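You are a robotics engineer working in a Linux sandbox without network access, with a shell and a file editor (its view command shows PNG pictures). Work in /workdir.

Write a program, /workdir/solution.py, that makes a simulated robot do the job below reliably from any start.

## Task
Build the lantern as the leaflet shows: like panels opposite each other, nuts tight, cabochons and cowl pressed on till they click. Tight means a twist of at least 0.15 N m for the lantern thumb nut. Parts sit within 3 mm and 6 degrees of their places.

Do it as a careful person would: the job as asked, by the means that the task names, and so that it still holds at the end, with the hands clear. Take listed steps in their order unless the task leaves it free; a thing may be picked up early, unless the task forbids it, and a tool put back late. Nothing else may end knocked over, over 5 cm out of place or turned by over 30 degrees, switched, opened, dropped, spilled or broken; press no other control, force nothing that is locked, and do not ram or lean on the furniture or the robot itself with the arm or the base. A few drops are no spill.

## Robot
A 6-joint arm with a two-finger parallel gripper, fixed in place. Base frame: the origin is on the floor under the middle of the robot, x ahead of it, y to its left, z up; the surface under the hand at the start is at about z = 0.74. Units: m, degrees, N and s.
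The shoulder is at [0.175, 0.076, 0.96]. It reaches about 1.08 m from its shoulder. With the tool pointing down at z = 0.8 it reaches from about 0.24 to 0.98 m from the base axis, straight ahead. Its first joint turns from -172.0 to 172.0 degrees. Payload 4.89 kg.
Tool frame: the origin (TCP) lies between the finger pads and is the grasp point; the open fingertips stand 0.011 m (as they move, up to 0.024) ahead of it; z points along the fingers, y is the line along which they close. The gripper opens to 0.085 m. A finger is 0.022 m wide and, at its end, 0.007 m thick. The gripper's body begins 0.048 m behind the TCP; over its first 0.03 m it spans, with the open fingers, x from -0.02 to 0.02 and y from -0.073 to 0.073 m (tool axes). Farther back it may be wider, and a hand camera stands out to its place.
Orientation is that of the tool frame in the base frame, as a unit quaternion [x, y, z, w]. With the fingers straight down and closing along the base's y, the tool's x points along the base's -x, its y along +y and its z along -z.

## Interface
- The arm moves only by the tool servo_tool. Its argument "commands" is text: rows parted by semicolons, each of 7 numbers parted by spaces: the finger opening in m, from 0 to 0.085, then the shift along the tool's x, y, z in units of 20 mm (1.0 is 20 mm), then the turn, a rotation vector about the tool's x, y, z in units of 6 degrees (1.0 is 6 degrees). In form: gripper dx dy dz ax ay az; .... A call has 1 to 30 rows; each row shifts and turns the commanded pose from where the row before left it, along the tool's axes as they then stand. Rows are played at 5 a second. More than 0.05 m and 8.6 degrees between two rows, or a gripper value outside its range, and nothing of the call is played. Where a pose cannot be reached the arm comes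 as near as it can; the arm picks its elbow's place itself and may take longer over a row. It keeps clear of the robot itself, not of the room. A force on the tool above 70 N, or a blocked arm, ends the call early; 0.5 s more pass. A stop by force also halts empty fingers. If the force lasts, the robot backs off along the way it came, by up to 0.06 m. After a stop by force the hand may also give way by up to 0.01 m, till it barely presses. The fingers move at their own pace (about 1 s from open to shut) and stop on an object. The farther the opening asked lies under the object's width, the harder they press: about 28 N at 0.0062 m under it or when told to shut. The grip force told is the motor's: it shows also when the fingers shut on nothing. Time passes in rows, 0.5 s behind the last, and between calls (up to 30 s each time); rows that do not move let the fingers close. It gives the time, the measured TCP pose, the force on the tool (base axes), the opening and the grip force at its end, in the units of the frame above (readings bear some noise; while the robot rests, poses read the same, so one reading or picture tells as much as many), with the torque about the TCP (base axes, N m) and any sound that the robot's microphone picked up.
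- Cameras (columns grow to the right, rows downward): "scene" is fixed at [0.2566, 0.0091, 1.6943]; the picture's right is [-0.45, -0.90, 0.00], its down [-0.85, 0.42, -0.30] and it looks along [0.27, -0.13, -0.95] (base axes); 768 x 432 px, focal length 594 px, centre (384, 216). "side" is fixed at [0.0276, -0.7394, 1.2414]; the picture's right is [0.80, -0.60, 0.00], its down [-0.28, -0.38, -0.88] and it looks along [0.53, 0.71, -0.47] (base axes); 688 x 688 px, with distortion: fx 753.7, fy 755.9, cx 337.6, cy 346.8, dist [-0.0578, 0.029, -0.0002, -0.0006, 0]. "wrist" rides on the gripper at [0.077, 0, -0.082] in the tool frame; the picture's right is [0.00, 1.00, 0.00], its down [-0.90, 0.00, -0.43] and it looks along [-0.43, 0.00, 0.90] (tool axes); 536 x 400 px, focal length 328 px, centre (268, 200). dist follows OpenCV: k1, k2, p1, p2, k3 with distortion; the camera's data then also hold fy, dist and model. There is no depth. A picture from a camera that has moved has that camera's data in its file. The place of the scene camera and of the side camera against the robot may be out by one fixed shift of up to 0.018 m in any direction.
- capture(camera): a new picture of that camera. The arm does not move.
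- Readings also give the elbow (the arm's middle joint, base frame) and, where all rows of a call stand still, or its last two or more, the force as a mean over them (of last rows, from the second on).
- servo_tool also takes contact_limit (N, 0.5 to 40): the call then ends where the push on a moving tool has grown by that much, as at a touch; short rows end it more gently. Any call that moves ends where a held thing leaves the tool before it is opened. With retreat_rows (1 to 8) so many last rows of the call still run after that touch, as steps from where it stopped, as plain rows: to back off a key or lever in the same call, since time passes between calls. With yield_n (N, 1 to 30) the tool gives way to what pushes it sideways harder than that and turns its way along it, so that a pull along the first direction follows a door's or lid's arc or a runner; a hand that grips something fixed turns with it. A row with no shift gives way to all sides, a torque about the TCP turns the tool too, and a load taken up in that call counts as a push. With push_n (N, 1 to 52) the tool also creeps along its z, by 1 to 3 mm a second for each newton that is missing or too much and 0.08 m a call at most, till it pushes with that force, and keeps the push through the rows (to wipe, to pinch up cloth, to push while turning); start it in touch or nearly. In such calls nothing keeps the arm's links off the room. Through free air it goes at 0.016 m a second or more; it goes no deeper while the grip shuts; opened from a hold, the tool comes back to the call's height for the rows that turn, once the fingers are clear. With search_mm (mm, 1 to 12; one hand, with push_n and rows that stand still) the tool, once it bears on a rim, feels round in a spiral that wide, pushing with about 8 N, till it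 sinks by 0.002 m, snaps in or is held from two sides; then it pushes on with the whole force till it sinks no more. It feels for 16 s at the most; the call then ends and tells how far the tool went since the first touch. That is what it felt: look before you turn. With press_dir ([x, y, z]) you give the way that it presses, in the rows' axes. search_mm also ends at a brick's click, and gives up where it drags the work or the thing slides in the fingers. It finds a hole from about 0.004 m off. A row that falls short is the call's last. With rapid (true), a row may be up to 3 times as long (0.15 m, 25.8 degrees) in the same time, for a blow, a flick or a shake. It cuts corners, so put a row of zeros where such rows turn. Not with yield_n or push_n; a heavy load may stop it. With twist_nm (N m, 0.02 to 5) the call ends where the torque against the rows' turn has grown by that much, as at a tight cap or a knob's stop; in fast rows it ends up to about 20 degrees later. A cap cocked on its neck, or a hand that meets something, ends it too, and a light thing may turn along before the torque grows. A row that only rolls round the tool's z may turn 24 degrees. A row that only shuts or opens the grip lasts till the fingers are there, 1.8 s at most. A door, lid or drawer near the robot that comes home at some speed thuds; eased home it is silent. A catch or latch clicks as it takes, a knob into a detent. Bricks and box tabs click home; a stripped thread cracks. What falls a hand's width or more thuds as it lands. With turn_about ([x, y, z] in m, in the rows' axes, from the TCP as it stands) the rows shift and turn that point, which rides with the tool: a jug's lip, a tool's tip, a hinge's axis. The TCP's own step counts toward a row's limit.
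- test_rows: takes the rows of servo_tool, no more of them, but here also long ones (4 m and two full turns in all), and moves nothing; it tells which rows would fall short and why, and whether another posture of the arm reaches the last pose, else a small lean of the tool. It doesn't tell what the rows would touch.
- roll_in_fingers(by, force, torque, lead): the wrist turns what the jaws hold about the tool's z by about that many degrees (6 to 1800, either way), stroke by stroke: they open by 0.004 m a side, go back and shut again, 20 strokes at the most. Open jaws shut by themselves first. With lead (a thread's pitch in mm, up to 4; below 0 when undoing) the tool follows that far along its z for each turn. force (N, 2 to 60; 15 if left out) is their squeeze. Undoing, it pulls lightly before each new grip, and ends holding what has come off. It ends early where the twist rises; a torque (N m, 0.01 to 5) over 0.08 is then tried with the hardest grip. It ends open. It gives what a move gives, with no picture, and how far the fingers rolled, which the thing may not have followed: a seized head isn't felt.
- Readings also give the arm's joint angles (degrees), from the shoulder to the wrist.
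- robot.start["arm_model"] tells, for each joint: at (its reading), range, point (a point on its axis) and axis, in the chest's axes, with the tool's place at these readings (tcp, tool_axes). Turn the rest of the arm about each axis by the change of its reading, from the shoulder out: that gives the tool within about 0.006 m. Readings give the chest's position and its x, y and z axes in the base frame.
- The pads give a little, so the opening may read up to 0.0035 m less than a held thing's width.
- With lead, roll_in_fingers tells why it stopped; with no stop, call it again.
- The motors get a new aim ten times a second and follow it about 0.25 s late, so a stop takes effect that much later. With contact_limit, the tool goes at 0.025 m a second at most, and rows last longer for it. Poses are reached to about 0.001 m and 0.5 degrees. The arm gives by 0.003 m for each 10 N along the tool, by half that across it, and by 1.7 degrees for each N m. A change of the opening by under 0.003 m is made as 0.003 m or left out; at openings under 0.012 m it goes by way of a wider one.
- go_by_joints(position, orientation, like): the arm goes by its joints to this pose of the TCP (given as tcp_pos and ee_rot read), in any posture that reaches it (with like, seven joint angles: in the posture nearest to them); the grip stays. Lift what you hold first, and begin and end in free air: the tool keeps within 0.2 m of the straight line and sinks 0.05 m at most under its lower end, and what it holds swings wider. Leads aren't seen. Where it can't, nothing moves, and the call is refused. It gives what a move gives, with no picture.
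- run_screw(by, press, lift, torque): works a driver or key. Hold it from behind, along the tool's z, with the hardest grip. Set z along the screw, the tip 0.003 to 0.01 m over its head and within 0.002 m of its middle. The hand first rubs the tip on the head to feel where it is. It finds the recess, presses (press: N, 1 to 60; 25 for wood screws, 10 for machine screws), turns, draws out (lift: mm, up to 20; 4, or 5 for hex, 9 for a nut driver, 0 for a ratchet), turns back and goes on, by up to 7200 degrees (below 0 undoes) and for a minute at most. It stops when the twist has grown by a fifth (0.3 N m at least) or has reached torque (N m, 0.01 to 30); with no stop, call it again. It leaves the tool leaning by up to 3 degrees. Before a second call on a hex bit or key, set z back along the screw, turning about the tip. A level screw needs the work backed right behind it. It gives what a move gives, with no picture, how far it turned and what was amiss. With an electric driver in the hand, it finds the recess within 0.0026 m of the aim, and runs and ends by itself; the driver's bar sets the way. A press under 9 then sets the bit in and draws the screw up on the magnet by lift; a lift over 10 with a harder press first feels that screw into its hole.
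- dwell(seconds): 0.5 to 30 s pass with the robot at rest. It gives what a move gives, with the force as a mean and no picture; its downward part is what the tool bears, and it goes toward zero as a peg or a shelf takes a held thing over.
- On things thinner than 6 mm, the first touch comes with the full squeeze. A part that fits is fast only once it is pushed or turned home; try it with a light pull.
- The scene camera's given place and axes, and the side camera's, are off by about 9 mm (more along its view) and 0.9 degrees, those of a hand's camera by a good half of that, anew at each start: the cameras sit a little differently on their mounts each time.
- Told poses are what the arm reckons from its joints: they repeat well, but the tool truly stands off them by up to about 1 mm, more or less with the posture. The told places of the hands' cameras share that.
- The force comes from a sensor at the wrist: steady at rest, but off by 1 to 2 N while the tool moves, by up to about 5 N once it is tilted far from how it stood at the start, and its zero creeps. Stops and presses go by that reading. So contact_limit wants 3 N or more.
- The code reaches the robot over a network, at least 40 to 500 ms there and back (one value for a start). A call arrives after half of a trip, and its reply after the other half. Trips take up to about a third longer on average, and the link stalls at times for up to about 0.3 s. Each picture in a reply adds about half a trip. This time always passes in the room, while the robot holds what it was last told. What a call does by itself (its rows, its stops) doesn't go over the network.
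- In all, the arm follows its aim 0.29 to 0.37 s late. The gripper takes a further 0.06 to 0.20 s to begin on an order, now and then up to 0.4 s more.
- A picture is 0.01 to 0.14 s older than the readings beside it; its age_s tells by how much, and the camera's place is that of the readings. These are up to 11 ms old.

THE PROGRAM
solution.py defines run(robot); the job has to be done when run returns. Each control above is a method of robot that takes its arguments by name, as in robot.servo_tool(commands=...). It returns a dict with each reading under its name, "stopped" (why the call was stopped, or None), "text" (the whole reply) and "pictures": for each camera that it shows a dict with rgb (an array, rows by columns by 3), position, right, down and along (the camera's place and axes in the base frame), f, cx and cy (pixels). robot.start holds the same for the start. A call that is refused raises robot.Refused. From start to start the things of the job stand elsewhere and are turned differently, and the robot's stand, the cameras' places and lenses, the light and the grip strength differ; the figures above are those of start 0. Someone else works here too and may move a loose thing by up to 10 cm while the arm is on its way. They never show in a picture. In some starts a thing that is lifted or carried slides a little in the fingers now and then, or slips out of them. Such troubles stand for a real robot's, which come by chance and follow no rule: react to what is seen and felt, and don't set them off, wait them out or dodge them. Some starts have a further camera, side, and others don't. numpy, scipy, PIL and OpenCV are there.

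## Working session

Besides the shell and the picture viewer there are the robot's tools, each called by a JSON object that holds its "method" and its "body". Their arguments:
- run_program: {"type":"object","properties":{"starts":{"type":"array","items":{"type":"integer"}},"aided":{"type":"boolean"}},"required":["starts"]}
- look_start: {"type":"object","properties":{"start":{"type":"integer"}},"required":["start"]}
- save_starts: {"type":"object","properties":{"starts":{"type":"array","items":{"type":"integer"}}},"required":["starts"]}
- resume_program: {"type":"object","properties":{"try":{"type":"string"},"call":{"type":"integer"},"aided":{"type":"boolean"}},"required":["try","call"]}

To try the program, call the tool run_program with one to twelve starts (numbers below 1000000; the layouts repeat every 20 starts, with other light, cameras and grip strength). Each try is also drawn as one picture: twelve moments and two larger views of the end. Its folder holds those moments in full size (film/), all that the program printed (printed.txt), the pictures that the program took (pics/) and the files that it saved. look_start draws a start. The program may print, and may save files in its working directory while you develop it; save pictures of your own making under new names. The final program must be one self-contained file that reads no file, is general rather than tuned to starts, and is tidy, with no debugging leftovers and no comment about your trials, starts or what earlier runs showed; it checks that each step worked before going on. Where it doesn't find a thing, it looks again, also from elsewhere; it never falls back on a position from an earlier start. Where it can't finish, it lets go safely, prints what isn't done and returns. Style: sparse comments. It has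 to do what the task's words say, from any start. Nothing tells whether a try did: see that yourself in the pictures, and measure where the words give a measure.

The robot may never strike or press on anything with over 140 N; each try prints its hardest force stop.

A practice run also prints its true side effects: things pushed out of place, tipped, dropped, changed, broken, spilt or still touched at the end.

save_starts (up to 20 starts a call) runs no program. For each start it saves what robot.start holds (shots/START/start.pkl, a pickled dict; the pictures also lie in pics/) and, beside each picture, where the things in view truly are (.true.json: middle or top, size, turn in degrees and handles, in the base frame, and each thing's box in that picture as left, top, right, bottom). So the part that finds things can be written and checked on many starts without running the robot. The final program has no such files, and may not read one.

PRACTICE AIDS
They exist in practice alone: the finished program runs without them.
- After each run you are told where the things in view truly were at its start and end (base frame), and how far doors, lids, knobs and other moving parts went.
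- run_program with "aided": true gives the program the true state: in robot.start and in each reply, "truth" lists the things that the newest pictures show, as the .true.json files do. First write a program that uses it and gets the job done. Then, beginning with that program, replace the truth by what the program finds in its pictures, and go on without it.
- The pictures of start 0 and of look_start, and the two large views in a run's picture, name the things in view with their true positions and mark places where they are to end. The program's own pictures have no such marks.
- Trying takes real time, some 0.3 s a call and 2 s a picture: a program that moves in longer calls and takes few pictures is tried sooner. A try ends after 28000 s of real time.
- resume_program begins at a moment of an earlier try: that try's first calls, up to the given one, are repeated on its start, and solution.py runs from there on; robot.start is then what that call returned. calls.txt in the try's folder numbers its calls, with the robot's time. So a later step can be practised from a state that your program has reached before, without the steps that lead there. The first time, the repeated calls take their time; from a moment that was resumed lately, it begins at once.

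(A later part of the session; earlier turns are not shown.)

```bash
cd /workdir; cat w/src/e_job.py
```

```text
# ---------------------------------------------------------------- the job

# width: between the pads; tips: the fingertips' height over the foot; waist: the height of the middle of the band
# that the pads hold; seat: the foot's height over the base plate; lead: how far over its seat it begins to go in;
# loose: how far over its seat it rests before it is fastened.
Fit = namedtuple('Fit', 'name width tips waist seat lead loose')
FITS = {'cup': Fit('candle cup', 44, 11.5, 15, 12, 10, 0),
        'light': Fit('tea light', 38, 9.5, 8, 24, 8, 0),
        'post': Fit('post', 16, 56, 66, -4, 103, 0),
        'panel': Fit('panel', 1.2, 57, 68, 0, 84, 0),
        'roof': Fit('roof', 42, 6, 14, 84, 15, 0),
        'nut': Fit('thumb nut', 24, 2, 9.5, 86, 13, 6),
        'cabochon': Fit('cabochon', 16, 3.3, 6, 87, 2.5, 1.3),
        'cowl': Fit('cowl', 48, 2.5, 10, 99.7, 7.5, 1.6)}
SYMMETRY = {'post': 90, 'panel': 180, 'roof': 90}
TILTS = (-27, 66)
SURE = 0.47
TIGHT = 0.22
FLOOR = Shape('green', [box(900, 900, -50, 0)])


def seat(kind, xy=(0, 0), yaw=0, metal=None):
    place = Thing(kind, [*xy, FITS[kind].seat], turn('z', yaw))
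    place.metal = metal
    return place


def leaflet_steps():
    steps = [seat('cup'), seat('light')] + [seat('post', c * ROD_PITCH) for c in CORNERS]
    steps += [seat('panel', SIDES[i] * ROD_PITCH, 90 * (i + 1), ('brass', 'copper')[i % 2]) for i in (0, 2, 1, 3)]
    steps += [seat('roof')] + [seat('nut', CORNERS[i] * ROD_PITCH) for i in (0, 2, 1, 3)]
    return steps + [seat('cabochon', s * RING_PITCH) for s in SIDES] + [seat('cowl')]


def metal_of(panel, views, others):
    counts = {'brass': 0, 'copper': 0}
    for view in views:
        inside = panel.world(panel.shape.inside)
        uv = view.project(inside[view.shows(inside, others)])
        for metal in counts:
            counts[metal] += int(sample(view.colours[metal], uv, cv2.INTER_NEAREST).sum())
    return max(counts, key=counts.get)


class Builder:
    def __init__(self, robot):
        self.arm = Arm(robot)
        self.bench = Bench()
        self.steps = leaflet_steps()
        self.held = None
        self.last_seen = None

    # ---- getting about

    def obstacles(self, than=None):
        return self.bench.others(than) + self.bench.scenery

    def in_hand(self):
        return self.held.carried_by(self.arm.pos, self.arm.rot)

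    def cruising_height(self, rot):
        """The TCP height at which the hand and what it holds pass over everything."""
        lowest = Thing('hand', np.zeros(3), rot, swept_hand(16, 85)).bottom
        if self.held:
            hanging = self.held.carried_by(np.zeros(3), rot)
            lowest = min(lowest, hanging.bottom - np.clip(hanging.top - lowest - 10, 0, 20))
        return max(t.top for t in self.bench.others()) + 14 - lowest

    def rise(self):
        arm = self.arm
        z = self.cruising_height(arm.aim_rot)
        if arm.aim[2] < z - 1:
            arm.move([*arm.aim[:2], z], step=25)

    def travel(self, pos, rot):
        """Goes over the things to pos, or to above it if it lies too low."""
        arm = self.arm
        self.rise()
        z = max(self.cruising_height(rot), self.cruising_height(DOWN))
        if arm.aim[2] < z - 4:
            arm.move([*arm.aim[:2], z])
        arm.swing(np.array([*pos[:2], max(z, pos[2])]), rot)

    def view_of(self, point, distance, yaw, tilt=0, aside=0):
        rot = tool(yaw, tilt)
        hand = Thing('hand', point - rot @ (CAMERA_AT + distance * CAMERA_ALONG + [0, aside, 0]), rot, swept_hand(85, 85))
        for _ in range(20):
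            if clearance(hand, self.bench.scenery) > 25 and wrist_fits(hand.pos, rot, self.bench.scenery):
                break
            hand.pos[:2] += 15 * np.sign(500 - norm(hand.pos[:2])) * hand.pos[:2] / norm(hand.pos[:2])
        self.travel(hand.pos, rot)
        return self.arm.look()

    def views_around(self, point, distance):
        yaws = (65, 0, -75) if tool_angles(self.arm.aim_rot)[0] > 0 else (-75, 0, 65)
        return [self.view_of(point, distance, yaw) for yaw in yaws]

    # ---- looking

    def sweep(self, shift):
        arm, views = self.arm, []
        arm.opening = 85
        height = self.bench.table + 340
        arm.move([*arm.aim[:2], height])
        stations = [(y + 45 * shift, (i + shift) % 2) for i, y in enumerate(range(-540, 200, 120))]
        for y, far in stations[::1 if arm.aim[1] < -200 else -1]:
            arm.swing(np.array([420 + 170 * far, y, height]), tool(0, 18 * far))
            views.append(arm.look())
        return views

    def find_base(self, tries=3):
        for attempt in range(tries):
            views = self.sweep(attempt)
            base = self.bench.find_base(views)
            if base:
                return base, views
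        raise Setback('the lantern base was not found')

    def survey(self):
        bench = self.bench
        bench.base, views = self.find_base()
        bench.scenery = find_leaflet(views, bench.table)
        views += [self.view_of(bench.base.pos + 30 * UP, *station) for station in (
            (270, 0, 20, 60), (230, 70, 0, -30), (230, 0, -14), (230, -80, 0, 30), (320, -110, 12))]
        bench.base = calibrate(bench.base, views)
        log('mount', self.arm.mount, bench.base.pos, heading(bench.base.rot))
        bench.table = bench.base.pos[2] - PLATE
        bench.scenery = find_leaflet(views, bench.table)
        bench.trays = find_trays(views, bench.table, [bench.base] + bench.scenery)
        bare = (coverage(views, 'green', bench.table) > 0.45).astype(np.uint8)
        bench.elbow_room = CELL * cv2.distanceTransform(np.pad(bare, 1), cv2.DIST_L2, 5)[1:-1, 1:-1]
        for kind in ('roof', 'post', 'panel', 'cowl', 'cup', 'light', 'nut', 'cabochon'):
            self.take_stock(kind, views)
        posts = [t.pos for t in bench.loose if t.kind == 'post']
        if posts and bench.trays and self.missing('post') + self.missing('panel'):
            rack = min(bench.trays, key=lambda t: norm(t.pos - posts[0]))
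            views = self.views_around(rack.pos + 30 * UP, 300)
            self.take_stock('post', views)
            self.take_stock('panel', views)

    def missing(self, kind):
        return sum(s.kind == kind for s in self.steps) - sum(t.kind == kind for t in self.bench.loose)

    def take_stock(self, kind, views):
        wanted = self.missing(kind)
        for thing in self.bench.find(kind, views, wanted)[:wanted] if wanted > 0 else []:
            log('  found', kind, thing.pos, round(thing.tilt), round(thing.good, 2))
            if thing.good > SURE:
                thing.metal = metal_of(thing, views, self.bench.others()) if kind == 'panel' else None
                self.bench.loose.append(thing)

    def part_for(self, place):
        """A loose part for the place. If none is known, looks where one was last seen and then all over the table."""
        bench = self.bench
        looks = [lambda i=i: self.sweep(i) for i in range(3)]
        if self.last_seen is not None:
            near = np.array([*self.last_seen[:2], bench.table + TRAY])
            looks.insert(0, lambda: self.views_around(near, 280))
        while True:
            parts = [t for t in bench.loose if t.kind == place.kind and t.metal == place.metal]
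            if parts and (self.last_seen is None or not self.missing(place.kind)):
                return min(parts, key=lambda t: (t.tilt > 8, norm(t.pos - bench.base.pos)))
            if not looks:
                raise Setback(f'no {FITS[place.kind].name} was found')
            self.arm.opening = 85
            self.take_stock(place.kind, looks.pop(0)())
            self.last_seen = None

    def track_lantern(self, views, others=()):
        """Brings the lantern's pose up to date. Returns whether it is about where it was thought to be."""
        bench = self.bench
        whole = bench.whole()
        others = [*others, *bench.loose, *bench.trays]
        if sum(len(view.edges_of(whole, others)[0]) for view in views) < 150:
            return True
        seen = refine(whole, views, others, [1, 1, 0, 0, 0, 1], (4, 2.5, 1.5, 1.2))
        edges = scan(seen, views, others, np.zeros((1, 3)))[0][0]
        log('  lantern', seen.pos - whole.pos, round(wrap(heading(seen.rot) - heading(whole.rot)), 2), round(edges, 2))
        if edges > 0.36:
            bench.base = bench.base.at(seen.pos, seen.rot)
        return edges > 0.36

    def find_lantern(self):
        """Finds the lantern again after it has been moved."""
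        bench = self.bench
        whole = bench.whole()
        views = self.views_around(whole.pos + 40 * UP, 380)
        guesses = [whole.at(whole.pos, turn('z', a) @ whole.rot) for a in range(-45, 45, 3)]
        shifts = grid(120, 2.5)
        maps = [scan(guess, views[1:2], bench.loose, shifts)[0] for guess in guesses]
        best = guesses[np.argmax([m.max() for m in maps])]
        bench.base = bench.base.at(best.pos + shifts[np.max(maps, 0).argmax()], best.rot)
        if not self.track_lantern(views):
            bench.base = bench.base.at(whole.pos, whole.rot)
            raise Setback('the lantern was not found')

    def is_in_place(self, place, views):
        bench, fit = self.bench, FITS[place.kind]
        part = place.carried_by(bench.base.pos, bench.base.rot)
        rises = np.arange(-1, fit.loose + 6, 0.5)
        edges, colour, _ = scan(part, views, bench.others(), rises[:, None] * UP)
        best = merit(edges, colour).argmax()
        log('  in place', rises[best], round(edges[best], 2), round(colour[best], 2))
        return merit(edges, colour)[best] > 0.3 and rises[best] < fit.loose + 2.5

    def confirm(self, part, views):
        """Brings a loose part's pose up to date."""
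        bench = self.bench
        others = bench.others(part)
        guess = best_of([part], views, others, grid(4, 0.8))[0]
        seen = bench.settle(guess, views, others)
        good = min(score(seen, [view], others) for view in views)
        log('  confirm', part.kind, seen.pos, seen.pos - part.pos, round(seen.tilt, 1), round(good, 2))
        if good < 0.36:
            self.lose(part, 'is not where it was')
        part.pos, part.rot = seen.pos, seen.rot

    def lose(self, part, why):
        if part in self.bench.loose:
            self.bench.loose.remove(part)
        self.last_seen = part.pos
        raise Setback(f'the {FITS[part.kind].name} {why}')

    # ---- taking

    def grasps(self, part, yaw):
        """Ways to take an upright part from above, as the hand's pose and opening, best first."""
        fit = FITS[part.kind]
        flat_sided = part.kind in ('post', 'panel')
        yaws = wrap(heading(part.rot) + np.arange(0, 360, SYMMETRY[part.kind])) if flat_sided else range(-165, 166, 15)
        pos = part.world(np.array([0, 0, 5 if flat_sided else fit.waist]))
        pos[2] = part.pos[2] + fit.tips + tip_reach(fit.width)
        obstacles = [t for t in self.obstacles(part) if t.top > part.pos[2] + fit.tips - 1]
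        found = []
        for candidate in (a for a in yaws if wrist_fits(pos, tool(a), self.bench.scenery)):
            for spare in (12,) if part.kind == 'panel' else (12, 6):
                room = clearance(Thing('hand', pos, tool(candidate), swept_hand(fit.width, fit.width + spare)), obstacles)
                if room > 1:
                    cost = abs(candidate - yaw) / 30 - min(room, 7) - spare / 5
                    found.append((cost, pos, tool(candidate), fit.width + spare))
        return [g[1:] for g in sorted(found, key=lambda g: g[0])]

    def close_on(self, part, pos, width, tolerance):
        """Lowers the open hand from just over a part to pos and grips."""
        arm, opening = self.arm, self.arm.opening
        if arm.follow([(pos + 5 * UP, 5), (pos, 2.5)], contact_limit=6):
            self.lose(part, 'was in the way of the fingers')
        log('  at grasp', arm.pos - pos, tool_angles(arm.rot), opening)
        arm.set_opening(width - 16)
        if abs(arm.width - width) > tolerance or arm.width < 0.5:
            log('  width', arm.width)
            arm.set_opening(opening)
            self.lose(part, 'did not come between the fingers')
        self.held = part.seen_from(arm.pos, arm.rot)
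        self.held_width = arm.width
        if part in self.bench.loose:
            self.bench.loose.remove(part)

    def pick(self, part, yaw):
        arm, fit = self.arm, FITS[part.kind]

        def plan():
            grasps = self.grasps(part, yaw)
            if not grasps:
                raise Setback(f'there is no room to take the {fit.name}')
            arm.opening = grasps[0][2]
            return grasps[0][:2]

        pos, rot = plan()
        yaw = tool_angles(rot)[0]
        above = part.top + 10 + tip_reach(fit.width)
        # A panel seen edge on tells little, so it is looked at from either side.
        stations = [(20, 55, 0), (20, -55, 0)] if part.kind == 'panel' else [(0, 0, -70)]
        views = []
        for station in stations:
            self.travel(pos + rot @ station, rot)
            views.append(arm.look())
        self.confirm(part, views)
        pos, rot = plan()
        if part.kind == 'panel':
            self.travel(pos, rot)
        else:
            arm.move([*pos[:2], above], rot, step=20)
            self.confirm(part, views + [arm.look()])
            pos, rot = plan()
        arm.move([*pos[:2], above - 4], rot, step=20)
        self.close_on(part, pos, fit.width, 2.5)
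        self.square_up()

    def square_up(self):
        """The closing pads centre a part and set its faces along them."""
        part = self.held
        x = part.world(np.array([0, 0, FITS[part.kind].waist]))[0]
        self.held = part.at([x, 0, part.pos[2]], DOWN @ turn('z', heading(DOWN @ part.rot) * (part.kind == 'roof')))
        log('  held', self.held.pos, self.arm.width, self.arm.reading['grasp_force'])

    def lift(self):
        self.arm.move(self.arm.aim + 14 * UP, step=5)
        self.rise()

    def holding(self):
        return self.held is not None and abs(self.arm.width - self.held_width) < min(2, 0.6 * self.held_width)

    def check_hold(self, view):
        """Finds out whether the held part is still there, and how far it has slid."""
        if not self.holding():
            self.lose(self.in_hand(), 'left the fingers')
        if self.held.kind == 'panel':
            return
        part, others, slides = self.in_hand(), self.bench.others(), np.arange(-3, 26, 0.5)
        edges = scan(part, [view], others, -slides[:, None] * UP)[0]
        best = edges.argmax()
        log('  hold', round(edges[6], 2), slides[best], round(edges[best], 2))
        if abs(slides[best]) > 1.6 and edges[best] > edges[6] + 0.05:
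            part = refine(part.at(part.pos - slides[best] * UP), [view], others, [0.1, 0.1, 2, 0, 0, 0])
            self.held = part.seen_from(self.arm.pos, self.arm.rot)
            log('  SLID', self.held.pos)

    def let_go(self):
        arm = self.arm
        if arm.opening < arm.width + 1:
            arm.set_opening(arm.width + 9)
        self.held = None
        arm.move(arm.aim + 30 * UP, step=10)

    # ---- parts that lie badly

    def turning_grasps(self, part):
        """Ways to take a part that is tipped or hemmed in, with the tilt at which to set it down, best first."""
        fit, bench = FITS[part.kind], self.bench
        axis, waist = part.rot[:, 2], part.world(np.array([0, 0, fit.waist]))
        lean = np.degrees(np.arctan2(axis[1], axis[0]))
        rests = [t for t in (0, *LOOKS[part.kind][2]) if t or part.kind != 'cup']
        floor = Thing('table', [500, 0, bench.table], None, FLOOR)
        options = []
        for yaw in wrap(lean + np.arange(0, 360, 15)):
            across = tool(yaw)[:, 1]
            square = abs(across @ axis) < 0.1
            signed = np.degrees(np.arctan2(np.cross(UP, axis) @ across, axis[2]))
            for tilt in (*TILTS, -18, -8, 0, 15, 30, 42, 55):
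                ends = [(tilt, 200)]
                for rest in rests * int(square):
                    for goal in {rest, -rest}:
                        wanted = tilt + wrap(goal - signed)
                        short = abs(wanted - np.clip(wanted, *TILTS))
                        if short < (2 if part.kind == 'post' else 9) and (rest < part.tilt - 15 or rest == 0):
                            ends.append((np.clip(wanted, *TILTS), rest + 2 * short))
                end, cost = min(ends, key=lambda e: e[1])
                options.append((cost + abs(tilt) / 8 + abs(end) / 8 + abs(yaw) / 30, yaw, tilt, end, square))
        obstacles = self.obstacles(part) + [floor]
        for _, yaw, tilt, end, square in sorted(options):
            rot = tool(yaw, tilt)
            span = (part.world(part.shape.corners) - waist) @ rot[:, 1]
            width = round(np.ptp(span))
            if width > 76 or not wrist_fits(waist, rot, obstacles):
                continue
            for depth in (10, 7, 5, 3.5, 2, 0.5, -1)[:None if square else -2]:
                pos = waist + rot @ [0, (span.max() + span.min()) / 2, depth - tip_reach(width)]
                shape = swept_hand(width, width + 8)
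                turned = part.seen_from(pos, rot).carried_by(np.zeros(3), tool(0, end))
                if (Thing('hand', np.zeros(3), tool(0, end), shape).bottom > turned.bottom + 0.5
                        and clearance(Thing('hand', pos, rot, shape), obstacles) > 1):
                    log('  turning', round(part.tilt), yaw, tilt, end, square, depth, width)
                    return pos, rot, width, end
        raise Setback(f'there is no room to take the {fit.name}')

    def free_spot(self, tilt):
        """The hand's pose that sets the held part down on a bare piece of the table."""
        bench, arm = self.bench, self.arm
        room, cells = bench.elbow_room[::8, ::8].ravel(), FIELD[::8, ::8].reshape(-1, 2)
        floor = Thing('table', [500, 0, bench.table], None, FLOOR)
        cells = cells[room > self.held.shape.reach + 38]
        for xy in cells[np.argsort(norm(cells - arm.aim[:2]))]:
            if any(t.distance(np.array([[*xy, t.bottom + 4]]))[0] < self.held.shape.reach + 38 for t in self.obstacles()):
                continue
            for yaw in (0, -30, 30, -60, 60, -90, 90):
                rot = tool(yaw, tilt)
                part = self.held.carried_by(np.zeros(3), rot)
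                pos = np.array([*(xy - part.middle[:2]), bench.table - part.bottom])
                behind = pos[:2] - np.outer([70, 140, 210], rot[:2, 2])
                index = ((behind - FIELD[0, 0]) / CELL).astype(int).clip(0, np.array(FIELD.shape[:2]) - 1)
                if (bench.elbow_room[index[:, 0], index[:, 1]].min() > 25
                        and wrist_fits(pos, rot, self.obstacles() + [floor])
                        and clearance(Thing('hand', pos, rot, swept_hand(16, 85)), self.obstacles()) > 12):
                    return pos, rot
        raise Setback('there is no free spot on the table')

    def set_down(self, tilt):
        arm = self.arm
        pos, rot = self.free_spot(tilt)
        self.travel(pos, rot)
        arm.move(pos + 25 * UP, rot, step=25)
        arm.follow([(pos + 6 * UP, 4), (pos - 3 * UP, 1.5)], contact_limit=4)
        self.last_seen = self.in_hand().middle
        log('  set down', self.last_seen, tool_angles(rot), arm.pos - pos, arm.width)
        self.let_go()

    def stand_up(self, part):
        """Moves a part to a free spot, turned as near to upright as one grip allows."""
        arm = self.arm
        arm.opening = 85
        views = self.views_around(part.middle, 200)
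        self.bench.loose.remove(part)
        seen, good = self.bench.identify(part.kind, part.middle[:2], views, self.bench.others(), 6)
        log('  close look', seen and seen.pos, seen and seen.tilt, good)
        if good < 0.36:
            self.lose(part, 'is not where it was')
        self.bench.loose.append(seen)
        if seen.tilt < 8 and self.grasps(seen, 0):
            return
        pos, rot, width, end = self.turning_grasps(seen)
        arm.opening = width + 8
        self.travel(pos, rot)
        arm.move(pos + (seen.top - seen.bottom + 8) * UP, rot, step=20)
        self.close_on(seen, pos, width, max(3, width - 9))
        self.lift()
        self.set_down(end)

    # ---- putting in

    def pose_for(self, place):
        """The hand's pose that puts the held part at its place."""
        base, kind = self.bench.base, place.kind
        target, width = place.carried_by(base.pos, base.rot), FITS[kind].width
        if kind in SYMMETRY:
            yaws = tool_angles(target.rot @ self.held.rot.T)[0] + np.arange(0, 360, SYMMETRY[kind])
        else:
            yaws = heading(base.rot) + np.arange(0, 360, 45)
        found = []
        for yaw in wrap(yaws):
            rot = tool(yaw)
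            pos = target.pos - rot @ self.held.pos
            hand = Thing('hand', pos, rot, swept_hand(width, width + 9))
            room = clearance(hand, [t for t in self.obstacles() if t.top > hand.bottom - 1])
            cost = abs(yaw - tool_angles(self.arm.aim_rot)[0]) / 45 + abs(yaw) / 90 - min(room, 6)
            found.append((cost + 50 * (not wrist_fits(pos, rot, self.bench.scenery)), pos, rot))
        return min(found, key=lambda f: f[0])[1:]

    def height_over(self, place):
        return self.in_hand().pos[2] - self.bench.base.pos[2] - place.pos[2]

    def lower(self, place, xy):
        """Lowers the held part till it touches, slowly where it goes in and where it comes to rest."""
        arm, fit = self.arm, FITS[place.kind]
        last = height = self.height_over(place)
        legs, end = [], fit.loose - 3
        for z, step in ((fit.lead + 3, 3), (fit.lead - 5, 1.5), (fit.loose + 7, 5), (end, 1.5)):
            if max(z, end) < last - 0.5:
                last = max(z, end)
                legs.append((np.array([*xy, arm.pos[2] - height + last]), step))
        stopped = arm.follow(legs, contact_limit=6) if legs else None
        log('  lowered', round(self.height_over(place), 1), arm.pos[:2] - xy, arm.reading['ft_force'], (stopped or '')[:50])

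    def has_arrived(self, place):
        fit = FITS[place.kind]
        if not self.holding():
            self.lose(self.in_hand(), 'left the fingers')
        if self.height_over(place) > fit.loose + 1.3:
            self.check_hold(self.arm.look())
        # How far a panel has slid can't be seen in the hand; it is judged once the hand is off it.
        return self.height_over(place) < fit.loose + (26 if place.kind == 'panel' else 1.3)

    def insert(self, place):
        arm, fit = self.arm, FITS[place.kind]
        pos, rot = self.pose_for(place)
        self.travel(pos + (fit.lead + 23) * UP, rot)
        view = arm.look()
        self.check_hold(view)
        if not self.track_lantern([view], [self.in_hand()]):
            self.find_lantern()
            self.travel(*self.pose_for(place))
        pos, rot = self.pose_for(place)
        arm.move(pos + (fit.lead + (24 if place.kind == 'panel' else 13)) * UP, rot, step=12)
        if place.kind != 'panel':
            arm.move(pos + (fit.lead + 6) * UP, rot, step=3.5)
        log('  over', arm.pos - pos, tool_angles(rot))
        xy = pos[:2]
        for _ in range(3):
            self.lower(place, xy)
            if self.has_arrived(place):
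                return
            stopped = arm.follow([(arm.aim, 1)], still=4, push_n=8, search_mm=3)
            log('  SEARCHED', round(self.height_over(place), 1), arm.pos[:2] - pos[:2], stopped)
            xy = arm.aim[:2]
        if not self.has_arrived(place):
            raise Setback(f'the {fit.name} did not go in')

    def tighten(self):
        arm = self.arm
        start = arm.pos[2]
        for _ in range(4):
            arm.reading = arm.robot.roll_in_fingers(by=1440, force=15, torque=TIGHT, lead=1.0)
            arm.take_up()
            arm.opening = min(85, arm.width)
            log('  rolled', arm.reading.get('fingers rolled'), arm.reading['stopped'], arm.pos[2] - start, tool_angles(arm.rot), arm.reading['t'])
            if 'twist' in (arm.reading['stopped'] or ''):
                return
        raise Setback('the thumb nut did not come tight')

    def press(self, place):
        arm = self.arm
        arm.heard = ''
        for force in (14, 22, 30):
            arm.follow([(arm.aim, 1)], still=7, push_n=force)
            log('  pressed', force, round(self.height_over(place), 1), arm.heard, arm.reading['ft_force'])
            if 'snap' in arm.heard or 'click' in arm.heard:
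                return
        raise Setback(f'the {FITS[place.kind].name} did not click')

    def inspect(self, place):
        """Looks at the place from beside the hand's last line, and from all round if that leaves a doubt."""
        arm, base = self.arm, self.bench.base
        arm.opening = max(arm.opening, 60)
        self.travel(arm.aim + arm.aim_rot @ [10, 45, -40], arm.aim_rot)
        views = [arm.look()]
        if self.track_lantern(views, [place.carried_by(base.pos, base.rot)]) and self.is_in_place(place, views):
            return True
        views = self.views_around(base.world(place.middle), 220)
        if not self.track_lantern(views):
            self.find_lantern()
        return self.is_in_place(place, views)

    def fit(self, place):
        bench = self.bench
        for _ in range(6):
            if self.held:
                break
            part = self.part_for(place)
            if part.tilt > 8 or not self.grasps(part, 0):
                self.stand_up(part)
            else:
                self.pick(part, wrap(heading(bench.base.rot), 90))
                self.lift()
        if not self.held:
            raise Setback(f'the {FITS[place.kind].name} would not stand upright')
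        self.insert(place)
        if place.kind == 'nut':
            self.tighten()
        elif FITS[place.kind].loose:
            self.press(place)
        self.let_go()
        if not self.inspect(place):
            self.lose(place.carried_by(bench.base.pos, bench.base.rot), 'is not seen in its place')

    def recover(self):
        arm = self.arm
        if self.held and not self.holding():
            self.last_seen = self.in_hand().pos
            self.held = None
        arm.follow([(arm.aim + 15 * UP, 5)])
        self.rise()

    def build(self):
        self.survey()
        while self.steps:
            place = self.steps[0]
            log('==', place.kind, self.arm.reading['t'])
            for _ in range(4):
                try:
                    self.fit(place)
                    break
                except Setback as setback:
                    print('Trying again:', setback)
                    log('SETBACK', setback, self.arm.reading['t'])
                    self.recover()
            else:
                return
            self.bench.fitted.append(self.steps.pop(0))
        self.rise()


def run(robot):
    builder = Builder(robot)
    builder.build()
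    print('Not done:', [s.kind for s in builder.steps])
```

```bash
cd /workdir/runs; ls; grep -n -A200 '== nut' 011_start0/log.txt | cut -c1-220 | head -150
```

```text
002_start0
003_start0
004_start0
005_start0
006_start0
007_start0
008_start1
008_start2
008_start3
008_start4
008_start5
008_start6
009_start10
009_start11
009_start12
009_start13
009_start15
009_start19
009_start21
009_start7
009_start8
009_start9
010_start0
010_start1
010_start3
011_start0
011_start15
011_start2
201:== nut 514.9
202-look 35.5
203-  confirm nut [499.06 -29.75 739.62] [-0.21  0.01  0.04] 0.0 0.75
204-look 35.5
205-  confirm nut [499.29 -29.32 739.75] [0.23 0.44 0.13] 0.0 0.7
206-  at grasp [-0.19 -0.28 -0.28] [-90.16   0.08] 36
207-  held [ 0.26  0.   25.85] 24.0 27.8
208-look 24.0
209-  hold 0.4 0.5 0.41
210-  lantern [-0.14 -0.02  0.  ] -0.16 0.69
211-  over [ 0.08 -0.28 19.46] [-90.25   0.  ]
212-  lowered 6.7 [0.68 0.62] [0.3, 1.8, -0.7] stopped in row 11: the force on the tool changed b
213-  rolled 990.0 None -3.0 [-179.77   -0.34] 605.6
214-  rolled 900.0 None -4.8 [-179.31    0.35] 669.0
215-  rolled 314.0 the twist at the wrist rose to the torque asked for -5.7 [-90.65   0.41] 706.4
216-look 60.4
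217-  lantern [ 0.1  -0.05  0.  ] 0.16 0.72
218-  in place -1.0 0.51 0.98
219:== nut 713.1
220-look 36.4
221-  confirm nut [ 383.8  -240.28  753.55] [-0.43  0.14  0.02] 0.0 0.62
222-look 36.4
223-  confirm nut [ 383.76 -240.4   753.6 ] [-0.04 -0.12  0.05] 0.0 0.59
224-  at grasp [ 0.54  0.3  -0.03] [-0.23 -0.11] 36
225-  held [ 0.58  0.   26.2 ] 24.0 28.0
226-look 24.0
227-  hold 0.39 0.0 0.39
228-  lantern [0.31 0.54 0.  ] 0.27 0.68
229-  over [-0.46 -0.39 19.3 ] [0.18 0.  ]
230-  lowered 12.7 [0.84 0.01] [-1.4, 1.3, 0.2] stopped in row 8: the force on the tool changed by
231-look 24.0
232-  hold 0.39 -0.5 0.4
233-  SEARCHED 6.2 [-1.46  0.21] stopped in row 5: it sank and bears again, or is held from two sides; the commanded pose is now the measured one
234-  lowered 6.2 [0. 0.] [-1.2, 0.7, 0.1] stopped in row 4: the force on the tool changed by
235-  rolled 1100.0 None -2.5 [160.41   0.34] 814.0
236-  rolled 900.0 None -4.6 [160.77   0.11] 878.7
237-  rolled 199.0 the twist at the wrist rose to the torque asked for -5.0 [-42.2   -0.06] 913.0
238-look 60.4
239-  lantern [-0.66  0.49  0.  ] -0.47 0.7
240-  in place 0.5 0.51 0.89
241:== nut 919.7
242-look 36.4
243-  confirm nut [ 427.2  -317.59  753.12] [-0.07  0.03  0.02] 0.0 0.6
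244-look 36.4
245-  confirm nut [ 427.25 -317.7   753.17] [ 0.04 -0.11  0.05] 0.0 0.51
246-  at grasp [0.55 0.1  0.1 ] [ 0.11 -0.11] 36
247-  held [ 0.49  0.   26.23] 24.0 28.0
248-look 24.0
249-  hold 0.36 0.5 0.36
250-  lantern [ 0.26 -0.33  0.  ] 0.03 0.7
251-  over [-0.13 -0.1  19.57] [-0.27  0.  ]
252-  lowered 6.6 [-0.13 -0.2 ] [-1.5, 0.9, 0.2] stopped in row 12: the force on the tool changed b
253-  rolled 1080.0 None -1.6 [179.89  -0.23] 1013.4
254-  rolled 910.0 None -3.8 [170.02   0.45] 1078.8
255-  rolled 199.0 the twist at the wrist rose to the torque asked for -3.5 [-55.95  -0.09] 1114.6
256-look 60.4
257-  lantern [-0.22 -0.41  0.  ] 0.23 0.65
258-  in place -1.0 0.49 0.95
259:== nut 1119.9
260-look 36.4
261-  confirm nut [ 427.26 -371.53  753.24] [-0.11  0.06  0.01] 0.0 0.59
262-look 36.4
263-  confirm nut [ 427.29 -371.57  753.26] [ 0.03 -0.04  0.02] 0.0 0.51
264-  at grasp [ 0.31 -0.33  0.21] [ 0.46 -0.  ] 36
265-  held [ 0.31  0.   26.44] 24.0 28.2
266-look 24.0
267-  hold 0.52 0.5 0.55
268-  lantern [-0.08  0.34  0.  ] -0.1 0.69
269-  over [ 0.28  0.09 18.66] [-0.14  0.  ]
270-  lowered 6.2 [ 0.28 -0.41] [-0.6, 1.0, -0.5] stopped in row 11: the force on the tool changed b
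271-  rolled 1090.0 None -2.0 [170.25  -0.44] 1212.8
272-  rolled 900.0 None -3.9 [170.82  -0.17] 1277.5
273-  rolled 199.0 the twist at the wrist rose to the torque asked for -4.4 [-55.18   0.57] 1313.1
274-look 60.4
275-  lantern [0.01 0.02 0.  ] -0.1 0.73
276-  in place -0.5 0.53 0.89
277-== cabochon 1319.7
278-look 27.5
279-  confirm cabochon [ 391.48 -306.51  753.29] [0.22 0.15 0.01] 0.0 0.72
280-look 27.5
281-  confirm cabochon [ 391.24 -306.4   753.23] [-0.24  0.12 -0.06] 0.0 0.62
282-  at grasp [0.06 0.3  0.33] [0.23 0.23] 28
283-  held [-0.03  0.   28.07] 15.6 27.3
284-look 15.6
285-  hold 0.5 0.0 0.5
286-  lantern [0.11 0.15 0.  ] 0.08 0.66
287-  over [ 0.19 -0.66  8.53] [-0.16  0.  ]
288-  lowered 0.0 [0.59 0.24] [-2.3, 1.5, 2.6] 
289-  pressed 14 -0.3  [-4.7, 3.2, 14.1]
290-  pressed 22 -0.5 snap [-6.8, 4.3, 21.9]
291-SETBACK the arm did not get there 1355.6
292-look 27.5
293-  confirm cabochon [ 361.15 -361.83  753.52] [ 0.06 -0.82 -0.  ] 0.0 0.7
294-look 27.5
295-  confirm cabochon [ 360.78 -361.94  753.51] [-0.37 -0.12 -0.01] 0.0 0.66
296-  at grasp [ 0.12  0.14 -0.66] [-0.    0.23] 28
297-  held [ 0.04  0.   27.09] 16.0 27.7
298-look 16.0
299-  hold 0.49 0.0 0.49
300-  lantern [-0.08 -0.23  0.  ] -0.02 0.65
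301-SETBACK the arm did not get there 1380.5
302-look 16.0
303-  hold 0.46 -0.5 0.47
304-  lantern [0.12 0.   0.  ] 0.01 0.64
305-SETBACK the arm did not get there 1389.5
306-look 16.0
307-  hold 0.47 -0.5 0.49
308-  lantern [-0.06 -0.16  0.  ] -0.04 0.67
309-SETBACK the arm did not get there 1398.3
```

```bash
cd /workdir/runs; grep -n -A300 '== nut' 011_start2/log.txt | cut -c1-220 | head -170; cat 011_start2/printed.txt
```

```text
191:== nut 494.1
192-look 35.7
193-  confirm nut [ 472.81 -207.42  739.95] [-0.49 -1.49 -0.04] 0.0 0.65
194-look 35.7
195-  confirm nut [ 472.71 -207.52  739.86] [-0.1  -0.09 -0.09] 0.0 0.62
196-  at grasp [-0.01 -0.28  0.41] [74.89  0.11] 36
197-  held [-0.31  0.   26.54] 23.5 24.1
198-look 23.5
199-  hold 0.19 1.5 0.32
200-  lantern [ 0.28 -0.14  0.  ] -0.26 0.7
201-  over [-0.85 -0.06 18.79] [42.06  0.  ]
202-  lowered 11.9 [0.15 0.04] [1.4, -0.1, 0.5] stopped in row 8: the force on the tool changed by
203-look 23.5
204-  hold 0.28 1.0 0.34
205-  SEARCHED -2.4 [-2.45 -0.96] stopped in row 5: it sank and bears again, or is held from two sides; the commanded pose is now the measured one
206-  lowered -2.4 [0. 0.] [1.3, -0.8, 0.3] 
207-  rolled 1120.0 None 1.2 [-177.82   -0.45] 592.6
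208-  rolled 900.0 None 3.2 [-178.17   -0.67] 655.6
209-  rolled 900.0 None 6.0 [-178.28   -0.33] 718.0
210-  rolled 900.0 None 8.0 [-178.4    -0.44] 786.1
211-SETBACK the thumb nut did not come tight 786.1
212-look 84.7
213-look 84.7
214-look 84.7
215-  found nut [505.7  -53.69 855.26] 180 0.5
216-look 35.7
217-  confirm nut [ 412.51 -264.24  754.35] [-0.14 -0.05  0.02] 0.0 0.62
218-look 35.7
219-  confirm nut [ 412.52 -264.12  754.37] [0.01 0.12 0.02] 0.0 0.56
220-  at grasp [0.18 0.62 0.5 ] [0.11 0.11] 36
221-  held [ 0.15  0.   26.63] 24.1 23.9
222-look 24.1
223-  hold 0.42 0.5 0.43
224-  lantern [ 0.1  -0.19  0.  ] -0.18 0.73
225-  over [ 0.72 -0.11 19.7 ] [-3.12  0.  ]
226-  lowered 14.2 [-0.18 -0.31] [1.4, 0.1, 0.4] stopped in row 7: the force on the tool changed by
227-look 24.1
228-  hold 0.46 1.0 0.49
229-  SEARCHED 13.9 [2.52 0.59] None
230-  lowered 12.9 [ 0.  -0.1] [0.9, -0.3, -1.0] stopped in row 4: the force on the tool changed by
231-look 24.1
232-  hold 0.19 -1.5 0.43
233-  SEARCHED 11.5 [5.62 1.99] None
234-  lowered 9.7 [ 0.8 -0.2] [0.7, -0.6, -0.8] stopped in row 6: the force on the tool changed by
235-look 24.1
236-  hold -0.06 17.0 0.24
237-  SLID [ 0.14 -0.07 42.75]
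238-  rolled 170.0 the grip shut on nothing -1.5 [ 6.88 -0.12] 891.7
239-  rolled 1080.0 None -2.3 [-173.23   -0.1 ] 956.6
240-  rolled 900.0 None -1.8 [-173.35    0.37] 1019.1
241-  rolled 900.0 None -1.6 [-173.35    0.2 ] 1080.9
242-SETBACK the thumb nut did not come tight 1080.9
243-look 85.3
244-look 85.3
245-look 85.3
246-  found nut [482.38 -20.54 751.71] 90 0.55
247-look 35.7
248-  confirm nut [ 478.37 -318.04  754.33] [-0.36  0.09  0.02] 0.0 0.6
249-look 35.7
250-  confirm nut [ 478.44 -318.15  754.41] [ 0.07 -0.11  0.09] 0.0 0.54
251-  at grasp [ 0.86 -0.45 -0.05] [ 0.23 -0.11] 36
252-  held [ 0.76  0.   26.09] 24.1 23.4
253-look 24.1
254-  hold 0.4 0.0 0.4
255-  lantern [-0.41  0.07  0.  ] -0.01 0.73
256-  over [-0.6  -0.55 19.44] [-3.13  0.  ]
257-  lowered 14.0 [ 0.3  -0.25] [0.8, -0.2, 0.7] stopped in row 6: the force on the tool changed by
258-look 24.1
259-  hold 0.48 -0.5 0.49
260-  SEARCHED 13.6 [3.4  0.05] None
261-  lowered 13.3 [0. 0.] [1.1, -0.6, -0.3] stopped in row 3: the force on the tool changed by
262-look 24.1
263-  hold 0.4 -0.5 0.44
264-  SEARCHED 11.9 [1.8  0.85] None
265-  lowered 6.7 [ 0.3 -0.1] [1.5, -1.4, 2.0] stopped in row 8: the force on the tool changed by
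266-  rolled 1070.0 None 1.6 [-173.35   -0.14] 1229.3
267-  rolled 900.0 None 1.5 [-173.69   -0.68] 1291.4
268-  rolled 900.0 None 2.6 [-173.81   -0.87] 1354.1
269-  rolled 900.0 None 3.9 [-173.93   -0.66] 1416.8
270-SETBACK the thumb nut did not come tight 1416.8
271-look 85.3
272-look 85.3
273-look 85.3
274-  found nut [ 541.25 -232.57  745.16] 43 0.25
275-look 36.0
276-  confirm nut [ 454.49 -366.28  754.42] [-0.19 -0.12  0.04] 0.0 0.6
277-look 36.0
278-  confirm nut [ 454.43 -366.12  754.47] [-0.07  0.16  0.05] 0.0 0.57
279-  at grasp [ 0.37 -0.18  0.1 ] [-0.11 -0.  ] 36
280-  held [ 0.44  0.   26.43] 23.5 24.1
281-look 23.5
282-  hold 0.44 0.0 0.44
283-  lantern [0.09 0.27 0.  ] 0.06 0.73
284-SETBACK the arm did not get there 1458.2
Trying again: the thumb nut did not come tight
Trying again: the thumb nut did not come tight
Trying again: the thumb nut did not come tight
Trying again: the arm did not get there
Not done: ['nut', 'nut', 'nut', 'nut', 'cabochon', 'cabochon', 'cabochon', 'cabochon', 'cowl']
```

View /workdir/runs/011_start2/film.png

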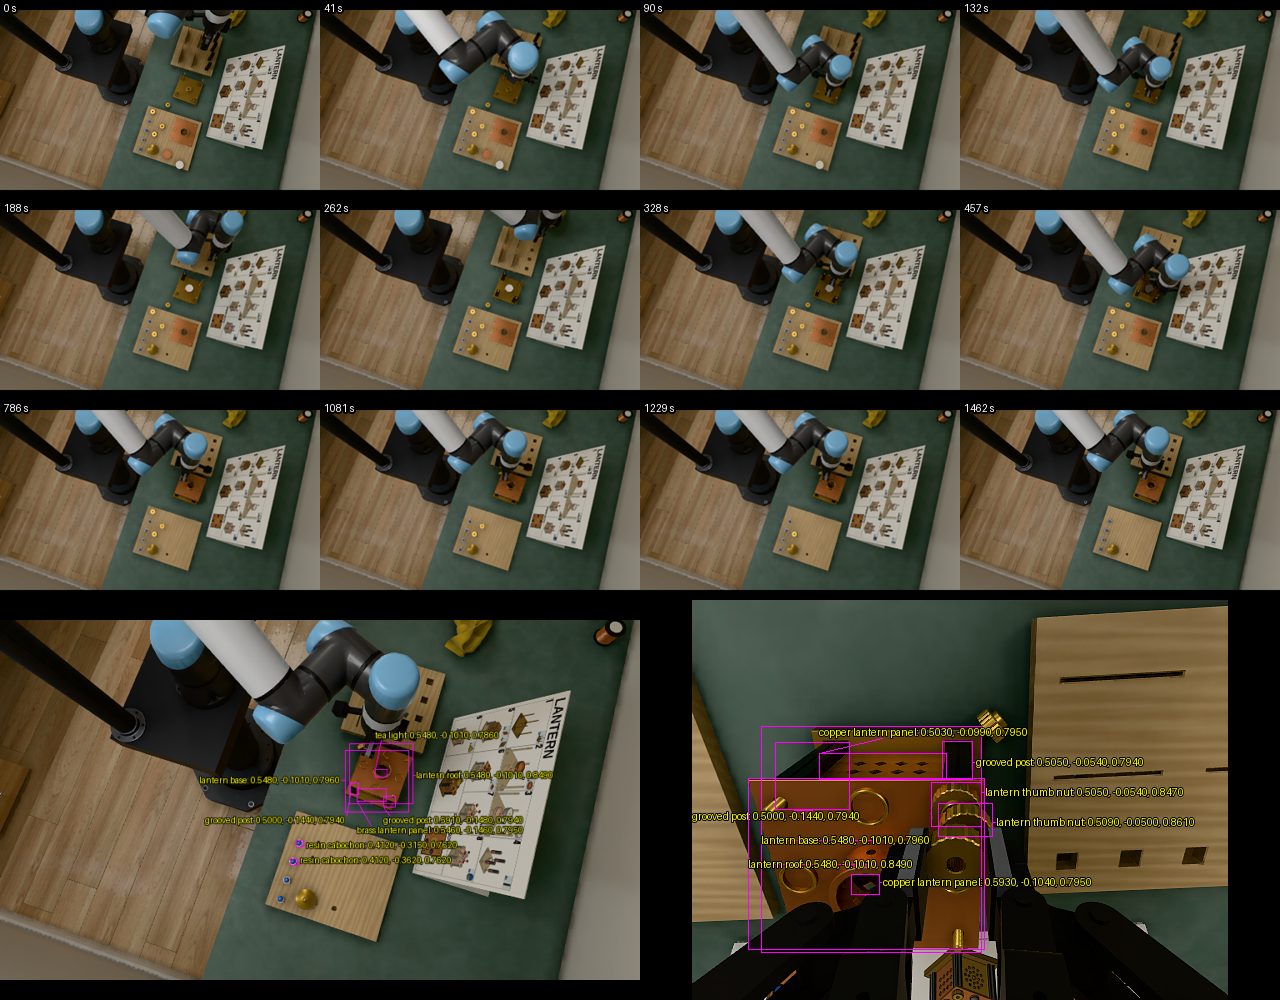

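```bash
cd /workdir/runs; ls 011_start2 011_start2/pics | head -150 | tr '\n' ' '; echo; sed -n 1,40p 011_start2/log.txt; cat ../w/mm.py; cat ../w/dev.py
```

```text
011_start2: calls.txt film film.png log.txt pics printed.txt solution.py  011_start2/pics: 000_scene.json 000_scene.png 000_side.json 000_side.png 000_wrist.json 000_wrist.png 003_wrist.json 003_wrist.png 006_wrist.json 006_wrist.png 008_wrist.json 008_wrist.png 011_wrist.json 011_wrist.png 013_wrist.json 013_wrist.png 016_wrist.json 016_wrist.png 018_wrist.json 018_wrist.png 021_wrist.json 021_wrist.png 023_wrist.json 023_wrist.png 026_wrist.json 026_wrist.png 028_wrist.json 028_wrist.png 031_wrist.json 031_wrist.png 034_wrist.json 034_wrist.png 036_wrist.json 036_wrist.png 045_wrist.json 045_wrist.png 056_wrist.json 056_wrist.png 059_wrist.json 059_wrist.png 061_wrist.json 061_wrist.png 070_wrist.json 070_wrist.png 080_wrist.json 080_wrist.png 082_wrist.json 082_wrist.png 084_wrist.json 084_wrist.png 093_wrist.json 093_wrist.png 104_wrist.json 104_wrist.png 106_wrist.json 106_wrist.png 108_wrist.json 108_wrist.png 116_wrist.json 116_wrist.png 127_wrist.json 127_wrist.png 129_wrist.json 129_wrist.png 132_wrist.json 132_wrist.png 140_wrist.json 140_wrist.png 150_wrist.json 150_wrist.png 152_wrist.json 152_wrist.png 154_wrist.json 154_wrist.png 162_wrist.json 162_wrist.png 173_wrist.json 173_wrist.png 175_wrist.json 175_wrist.png 177_wrist.json 177_wrist.png 186_wrist.json 186_wrist.png 195_wrist.json 195_wrist.png 197_wrist.json 197_wrist.png 199_wrist.json 199_wrist.png 208_wrist.json 208_wrist.png 217_wrist.json 217_wrist.png 219_wrist.json 219_wrist.png 221_wrist.json 221_wrist.png 230_wrist.json 230_wrist.png 239_wrist.json 239_wrist.png 241_wrist.json 241_wrist.png 243_wrist.json 243_wrist.png 252_wrist.json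 252_wrist.png 261_wrist.json 261_wrist.png 263_wrist.json 263_wrist.png 265_wrist.json 265_wrist.png 272_wrist.json 272_wrist.png 280_wrist.json 280_wrist.png 282_wrist.json 282_wrist.png 284_wrist.json 284_wrist.png 292_wrist.json 292_wrist.png 296_wrist.json 296_wrist.png 309_wrist.json 309_wrist.png 311_wrist.json 311_wrist.png 313_wrist.json 313_wrist.png 315_wrist.json 315_wrist.png 317_wrist.json 317_wrist.png 324_wrist.json 324_wrist.png 329_wrist.json 329_wrist.png 
look 85.3
look 85.3
look 85.3
look 85.3
look 85.3
look 85.3
look 85.3
look 85.3
look 85.3
look 85.3
look 85.3
look 85.3
mount [ 1.38  6.32 -5.09  0.51  0.03 -0.  ] [ 548.35 -101.16  754.67] 87.18
  found roof [ 588.84 -312.05  754.87] 0 0.78
  found post [606.6   34.14 744.44] 0 0.73
  found post [606.51  88.01 744.65] 0 0.71
  found post [606.34 142.1  744.68] 0 0.69
  found post [606.31 196.2  744.59] 0 0.68
  found panel [458.18  57.87 744.31] 2 0.84
  found panel [527.46 172.16 744.62] 2 0.81
  found panel [528.31  58.05 744.6 ] 2 0.8
  found panel [457.57 171.87 744.83] 2 0.78
  found cowl [ 470.77 -438.24  754.77] 0 0.7
  found cup [ 542.63 -438.03  744.64] 0 0.76
  found light [ 612.91 -464.32  754.7 ] 0 0.9
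  found nut [ 412.65 -264.19  754.33] 0 0.79
  found nut [ 478.74 -318.13  754.31] 0 0.79
  found nut [ 454.69 -366.16  754.38] 0 0.79
  found nut [ 473.3  -205.94  739.99] 0 0.78
  found cabochon [ 412.68 -362.26  754.43] 0 0.81
  found cabochon [ 412.73 -315.23  754.44] 0 0.8
  found cabochon [ 412.55 -456.25  754.65] 0 0.79
  found cabochon [ 412.49 -409.25  754.58] 0 0.78
== cup 40.8
look 56.3
  confirm cup [ 541.84 -438.22  744.61] [-0.79 -0.19 -0.03] 0.0 0.67
look 56.3
  confirm cup [ 541.9  -438.1   744.69] [0.06 0.12 0.08] 0.0 0.67
  at grasp [-0.2   0.1  -0.17] [-0.11  0.11] 56
  held [-0.24  0.   33.51] 44.1 23.4
import sys,cv2,numpy as np
# mm.py out scale cols files...   (file may be name:x0,y0,x1,y1)
out,s,c=sys.argv[1],float(sys.argv[2]),int(sys.argv[3])
ims=[]
for f in sys.argv[4:]:
    n,_,b=f.partition(':'); im=cv2.imread(n)
    if b: x0,y0,x1,y1=map(int,b.split(',')); im=im[y0:y1,x0:x1]
    ims.append(cv2.resize(im,None,fx=s,fy=s,interpolation=cv2.INTER_CUBIC if s>=1 else cv2.INTER_AREA))
h=max(i.shape[0] for i in ims);w=max(i.shape[1] for i in ims)
ims=[cv2.copyMakeBorder(i,0,h-i.shape[0],0,w-i.shape[1],0) for i in ims]
while len(ims)%c: ims.append(np.zeros_like(ims[0]))
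cv2.imwrite(out,np.vstack([np.hstack(ims[k:k+c]) for k in range(0,len(ims),c)]))
import pickle,glob,time,sys,functools
import numpy as np
np.set_printoptions(precision=2,suppress=True,linewidth=200)
for f in sorted(glob.glob('/workdir/w/src/[a-c]_*.py')): exec(compile(open(f).read(),f,'exec'))
def load(r): return {e['tag']:e for e in pickle.load(open(f'/workdir/runs/{r}/log.pkl','rb'))}
RUNS=[r.split('/')[-1] for r in sorted(glob.glob('/workdir/runs/00[89]_*'))]
def mkview(e,mount):
    w=e['w']*1000; hand=Thing('hand',1000*np.array(e['p']),Rotation.from_quat(e['q']).as_matrix(),fingers(round(w)))
    v=View(e['pic'],mount,hand); v.rgb=e['pic']['rgb']; v.tag=e['tag']; v.truth=e.get('truth'); return v
def draw(v,things,s=3,crop=None,others=(),hand=False,gamma=.7):
    im=cv2.resize(v.rgb[:,:,::-1],None,fx=s,fy=s,interpolation=cv2.INTER_CUBIC); im=(255*(im/255.)**gamma).astype('u1')
    for t in things:
        P,uv,n=v.edges_of(t,[o for o in others if o is not t])
        if not len(P): continue
        a=v.agreement(uv,n)
        for p,q in zip(uv,a): cv2.circle(im,tuple(((p+.5)*s-.5).round().astype(int)),1 if s>2 else 0,(0,255,0) if q>.3 else (0,0,255),-1)
    if hand:
        for p in v.project(v.hand.outline(v.camera()[0])[0]): cv2.circle(im,tuple(((p+.5)*s-.5).round().astype(int)),1,(255,255,0),-1)
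    if crop is not None:
        if isinstance(crop,tuple) and len(crop)==2:
            c=v.project(crop[0]).round().astype(int); h=crop[1]; im=cv2.copyMakeBorder(im,*[600*s]*4,0); c=c.clip(-300,800)+600; im=im[(c[1]-h)*s:(c[1]+h)*s,(c[0]-h)*s:(c[0]+h)*s]
        else: im=im[crop[1]*s:crop[3]*s,crop[0]*s:crop[2]*s]
    im=im.copy(); cv2.putText(im,v.tag,(3,12),0,.4,(0,255,255)); return im
def mont(ims,c,fn='/workdir/w/a.png'):
    h=max(i.shape[0] for i in ims);w=max(i.shape[1] for i in ims)
    ims=[cv2.copyMakeBorder(i,0,h-i.shape[0],0,w-i.shape[1],0) for i in ims]
    while len(ims)%c: ims.append(np.zeros_like(ims[0]))
    cv2.imwrite(fn,np.vstack([np.hstack(ims[k:k+c]) for k in range(0,len(ims),c)]))
def classim(v):
    im=np.full(v.rgb.shape,128,'u1')
    for k,c in dict(green=(0,90,0),wood=(120,170,210),black=(0,0,0),copper=(0,60,255),brass=(0,255,255),white=(255,255,255),blue=(255,0,0)).items(): im[v.colours[k]>0]=c
    return im
KIND={'lantern base':'base','candle cup':'cup','tea light':'light','grooved post':'post','lantern roof':'roof','lantern thumb nut':'nut','resin cabochon':'cabochon'}
def true_things(truth):
    out=[]
    for t in truth:
        k=KIND.get(t['name'],'panel'); z=1000*t['foot_top_z'][0]+(14 if k=='base' else 0)
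        th=Thing(k,[*1000*np.array(t['centre'][:2]),z],turn('z',t['yaw'])); th.true=t; out.append(th)
    return out
```

```bash
cd /workdir/runs/011_start2; sed -n 236,270p calls.txt | cut -c1-200; cd pics; python ../../../w/mm.py /workdir/w/a.png 2 4 239_wrist.png:168,100,368,330 241_wrist.png:168,100,368,330 243_wrist.png:168,100,368,330 252_wrist.png:168,100,368,330 261_wrist.png:168,100,368,330 263_wrist.png:168,100,368,330 265_wrist.png:168,100,368,330 272_wrist.png:168,100,368,330
```

```text
236 484.7 s servo_tool
237 488.8 s servo_tool
238 490.4 s servo_tool
239 492.3 s servo_tool
240 494.1 s servo_tool
241 494.4 s capture
242 498.1 s servo_tool
243 498.4 s capture
244 501.4 s servo_tool
245 501.7 s capture
246 503.7 s servo_tool
247 505.8 s servo_tool
248 507.8 s servo_tool
249 509.8 s servo_tool
250 512.1 s servo_tool
251 514.3 s servo_tool
252 514.6 s capture
253 516.5 s servo_tool
254 518.2 s servo_tool
255 520.7 s servo_tool
256 521.0 s capture
257 527.0 s servo_tool
258 592.6 s roll_in_fingers
259 655.6 s roll_in_fingers
260 718.0 s roll_in_fingers
261 786.1 s roll_in_fingers
262 787.9 s servo_tool
263 789.5 s servo_tool
264 793.4 s servo_tool
265 793.8 s capture
266 797.1 s servo_tool
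267 797.4 s capture
268 800.5 s servo_tool
269 800.8 s capture
270 807.4 s servo_tool
```

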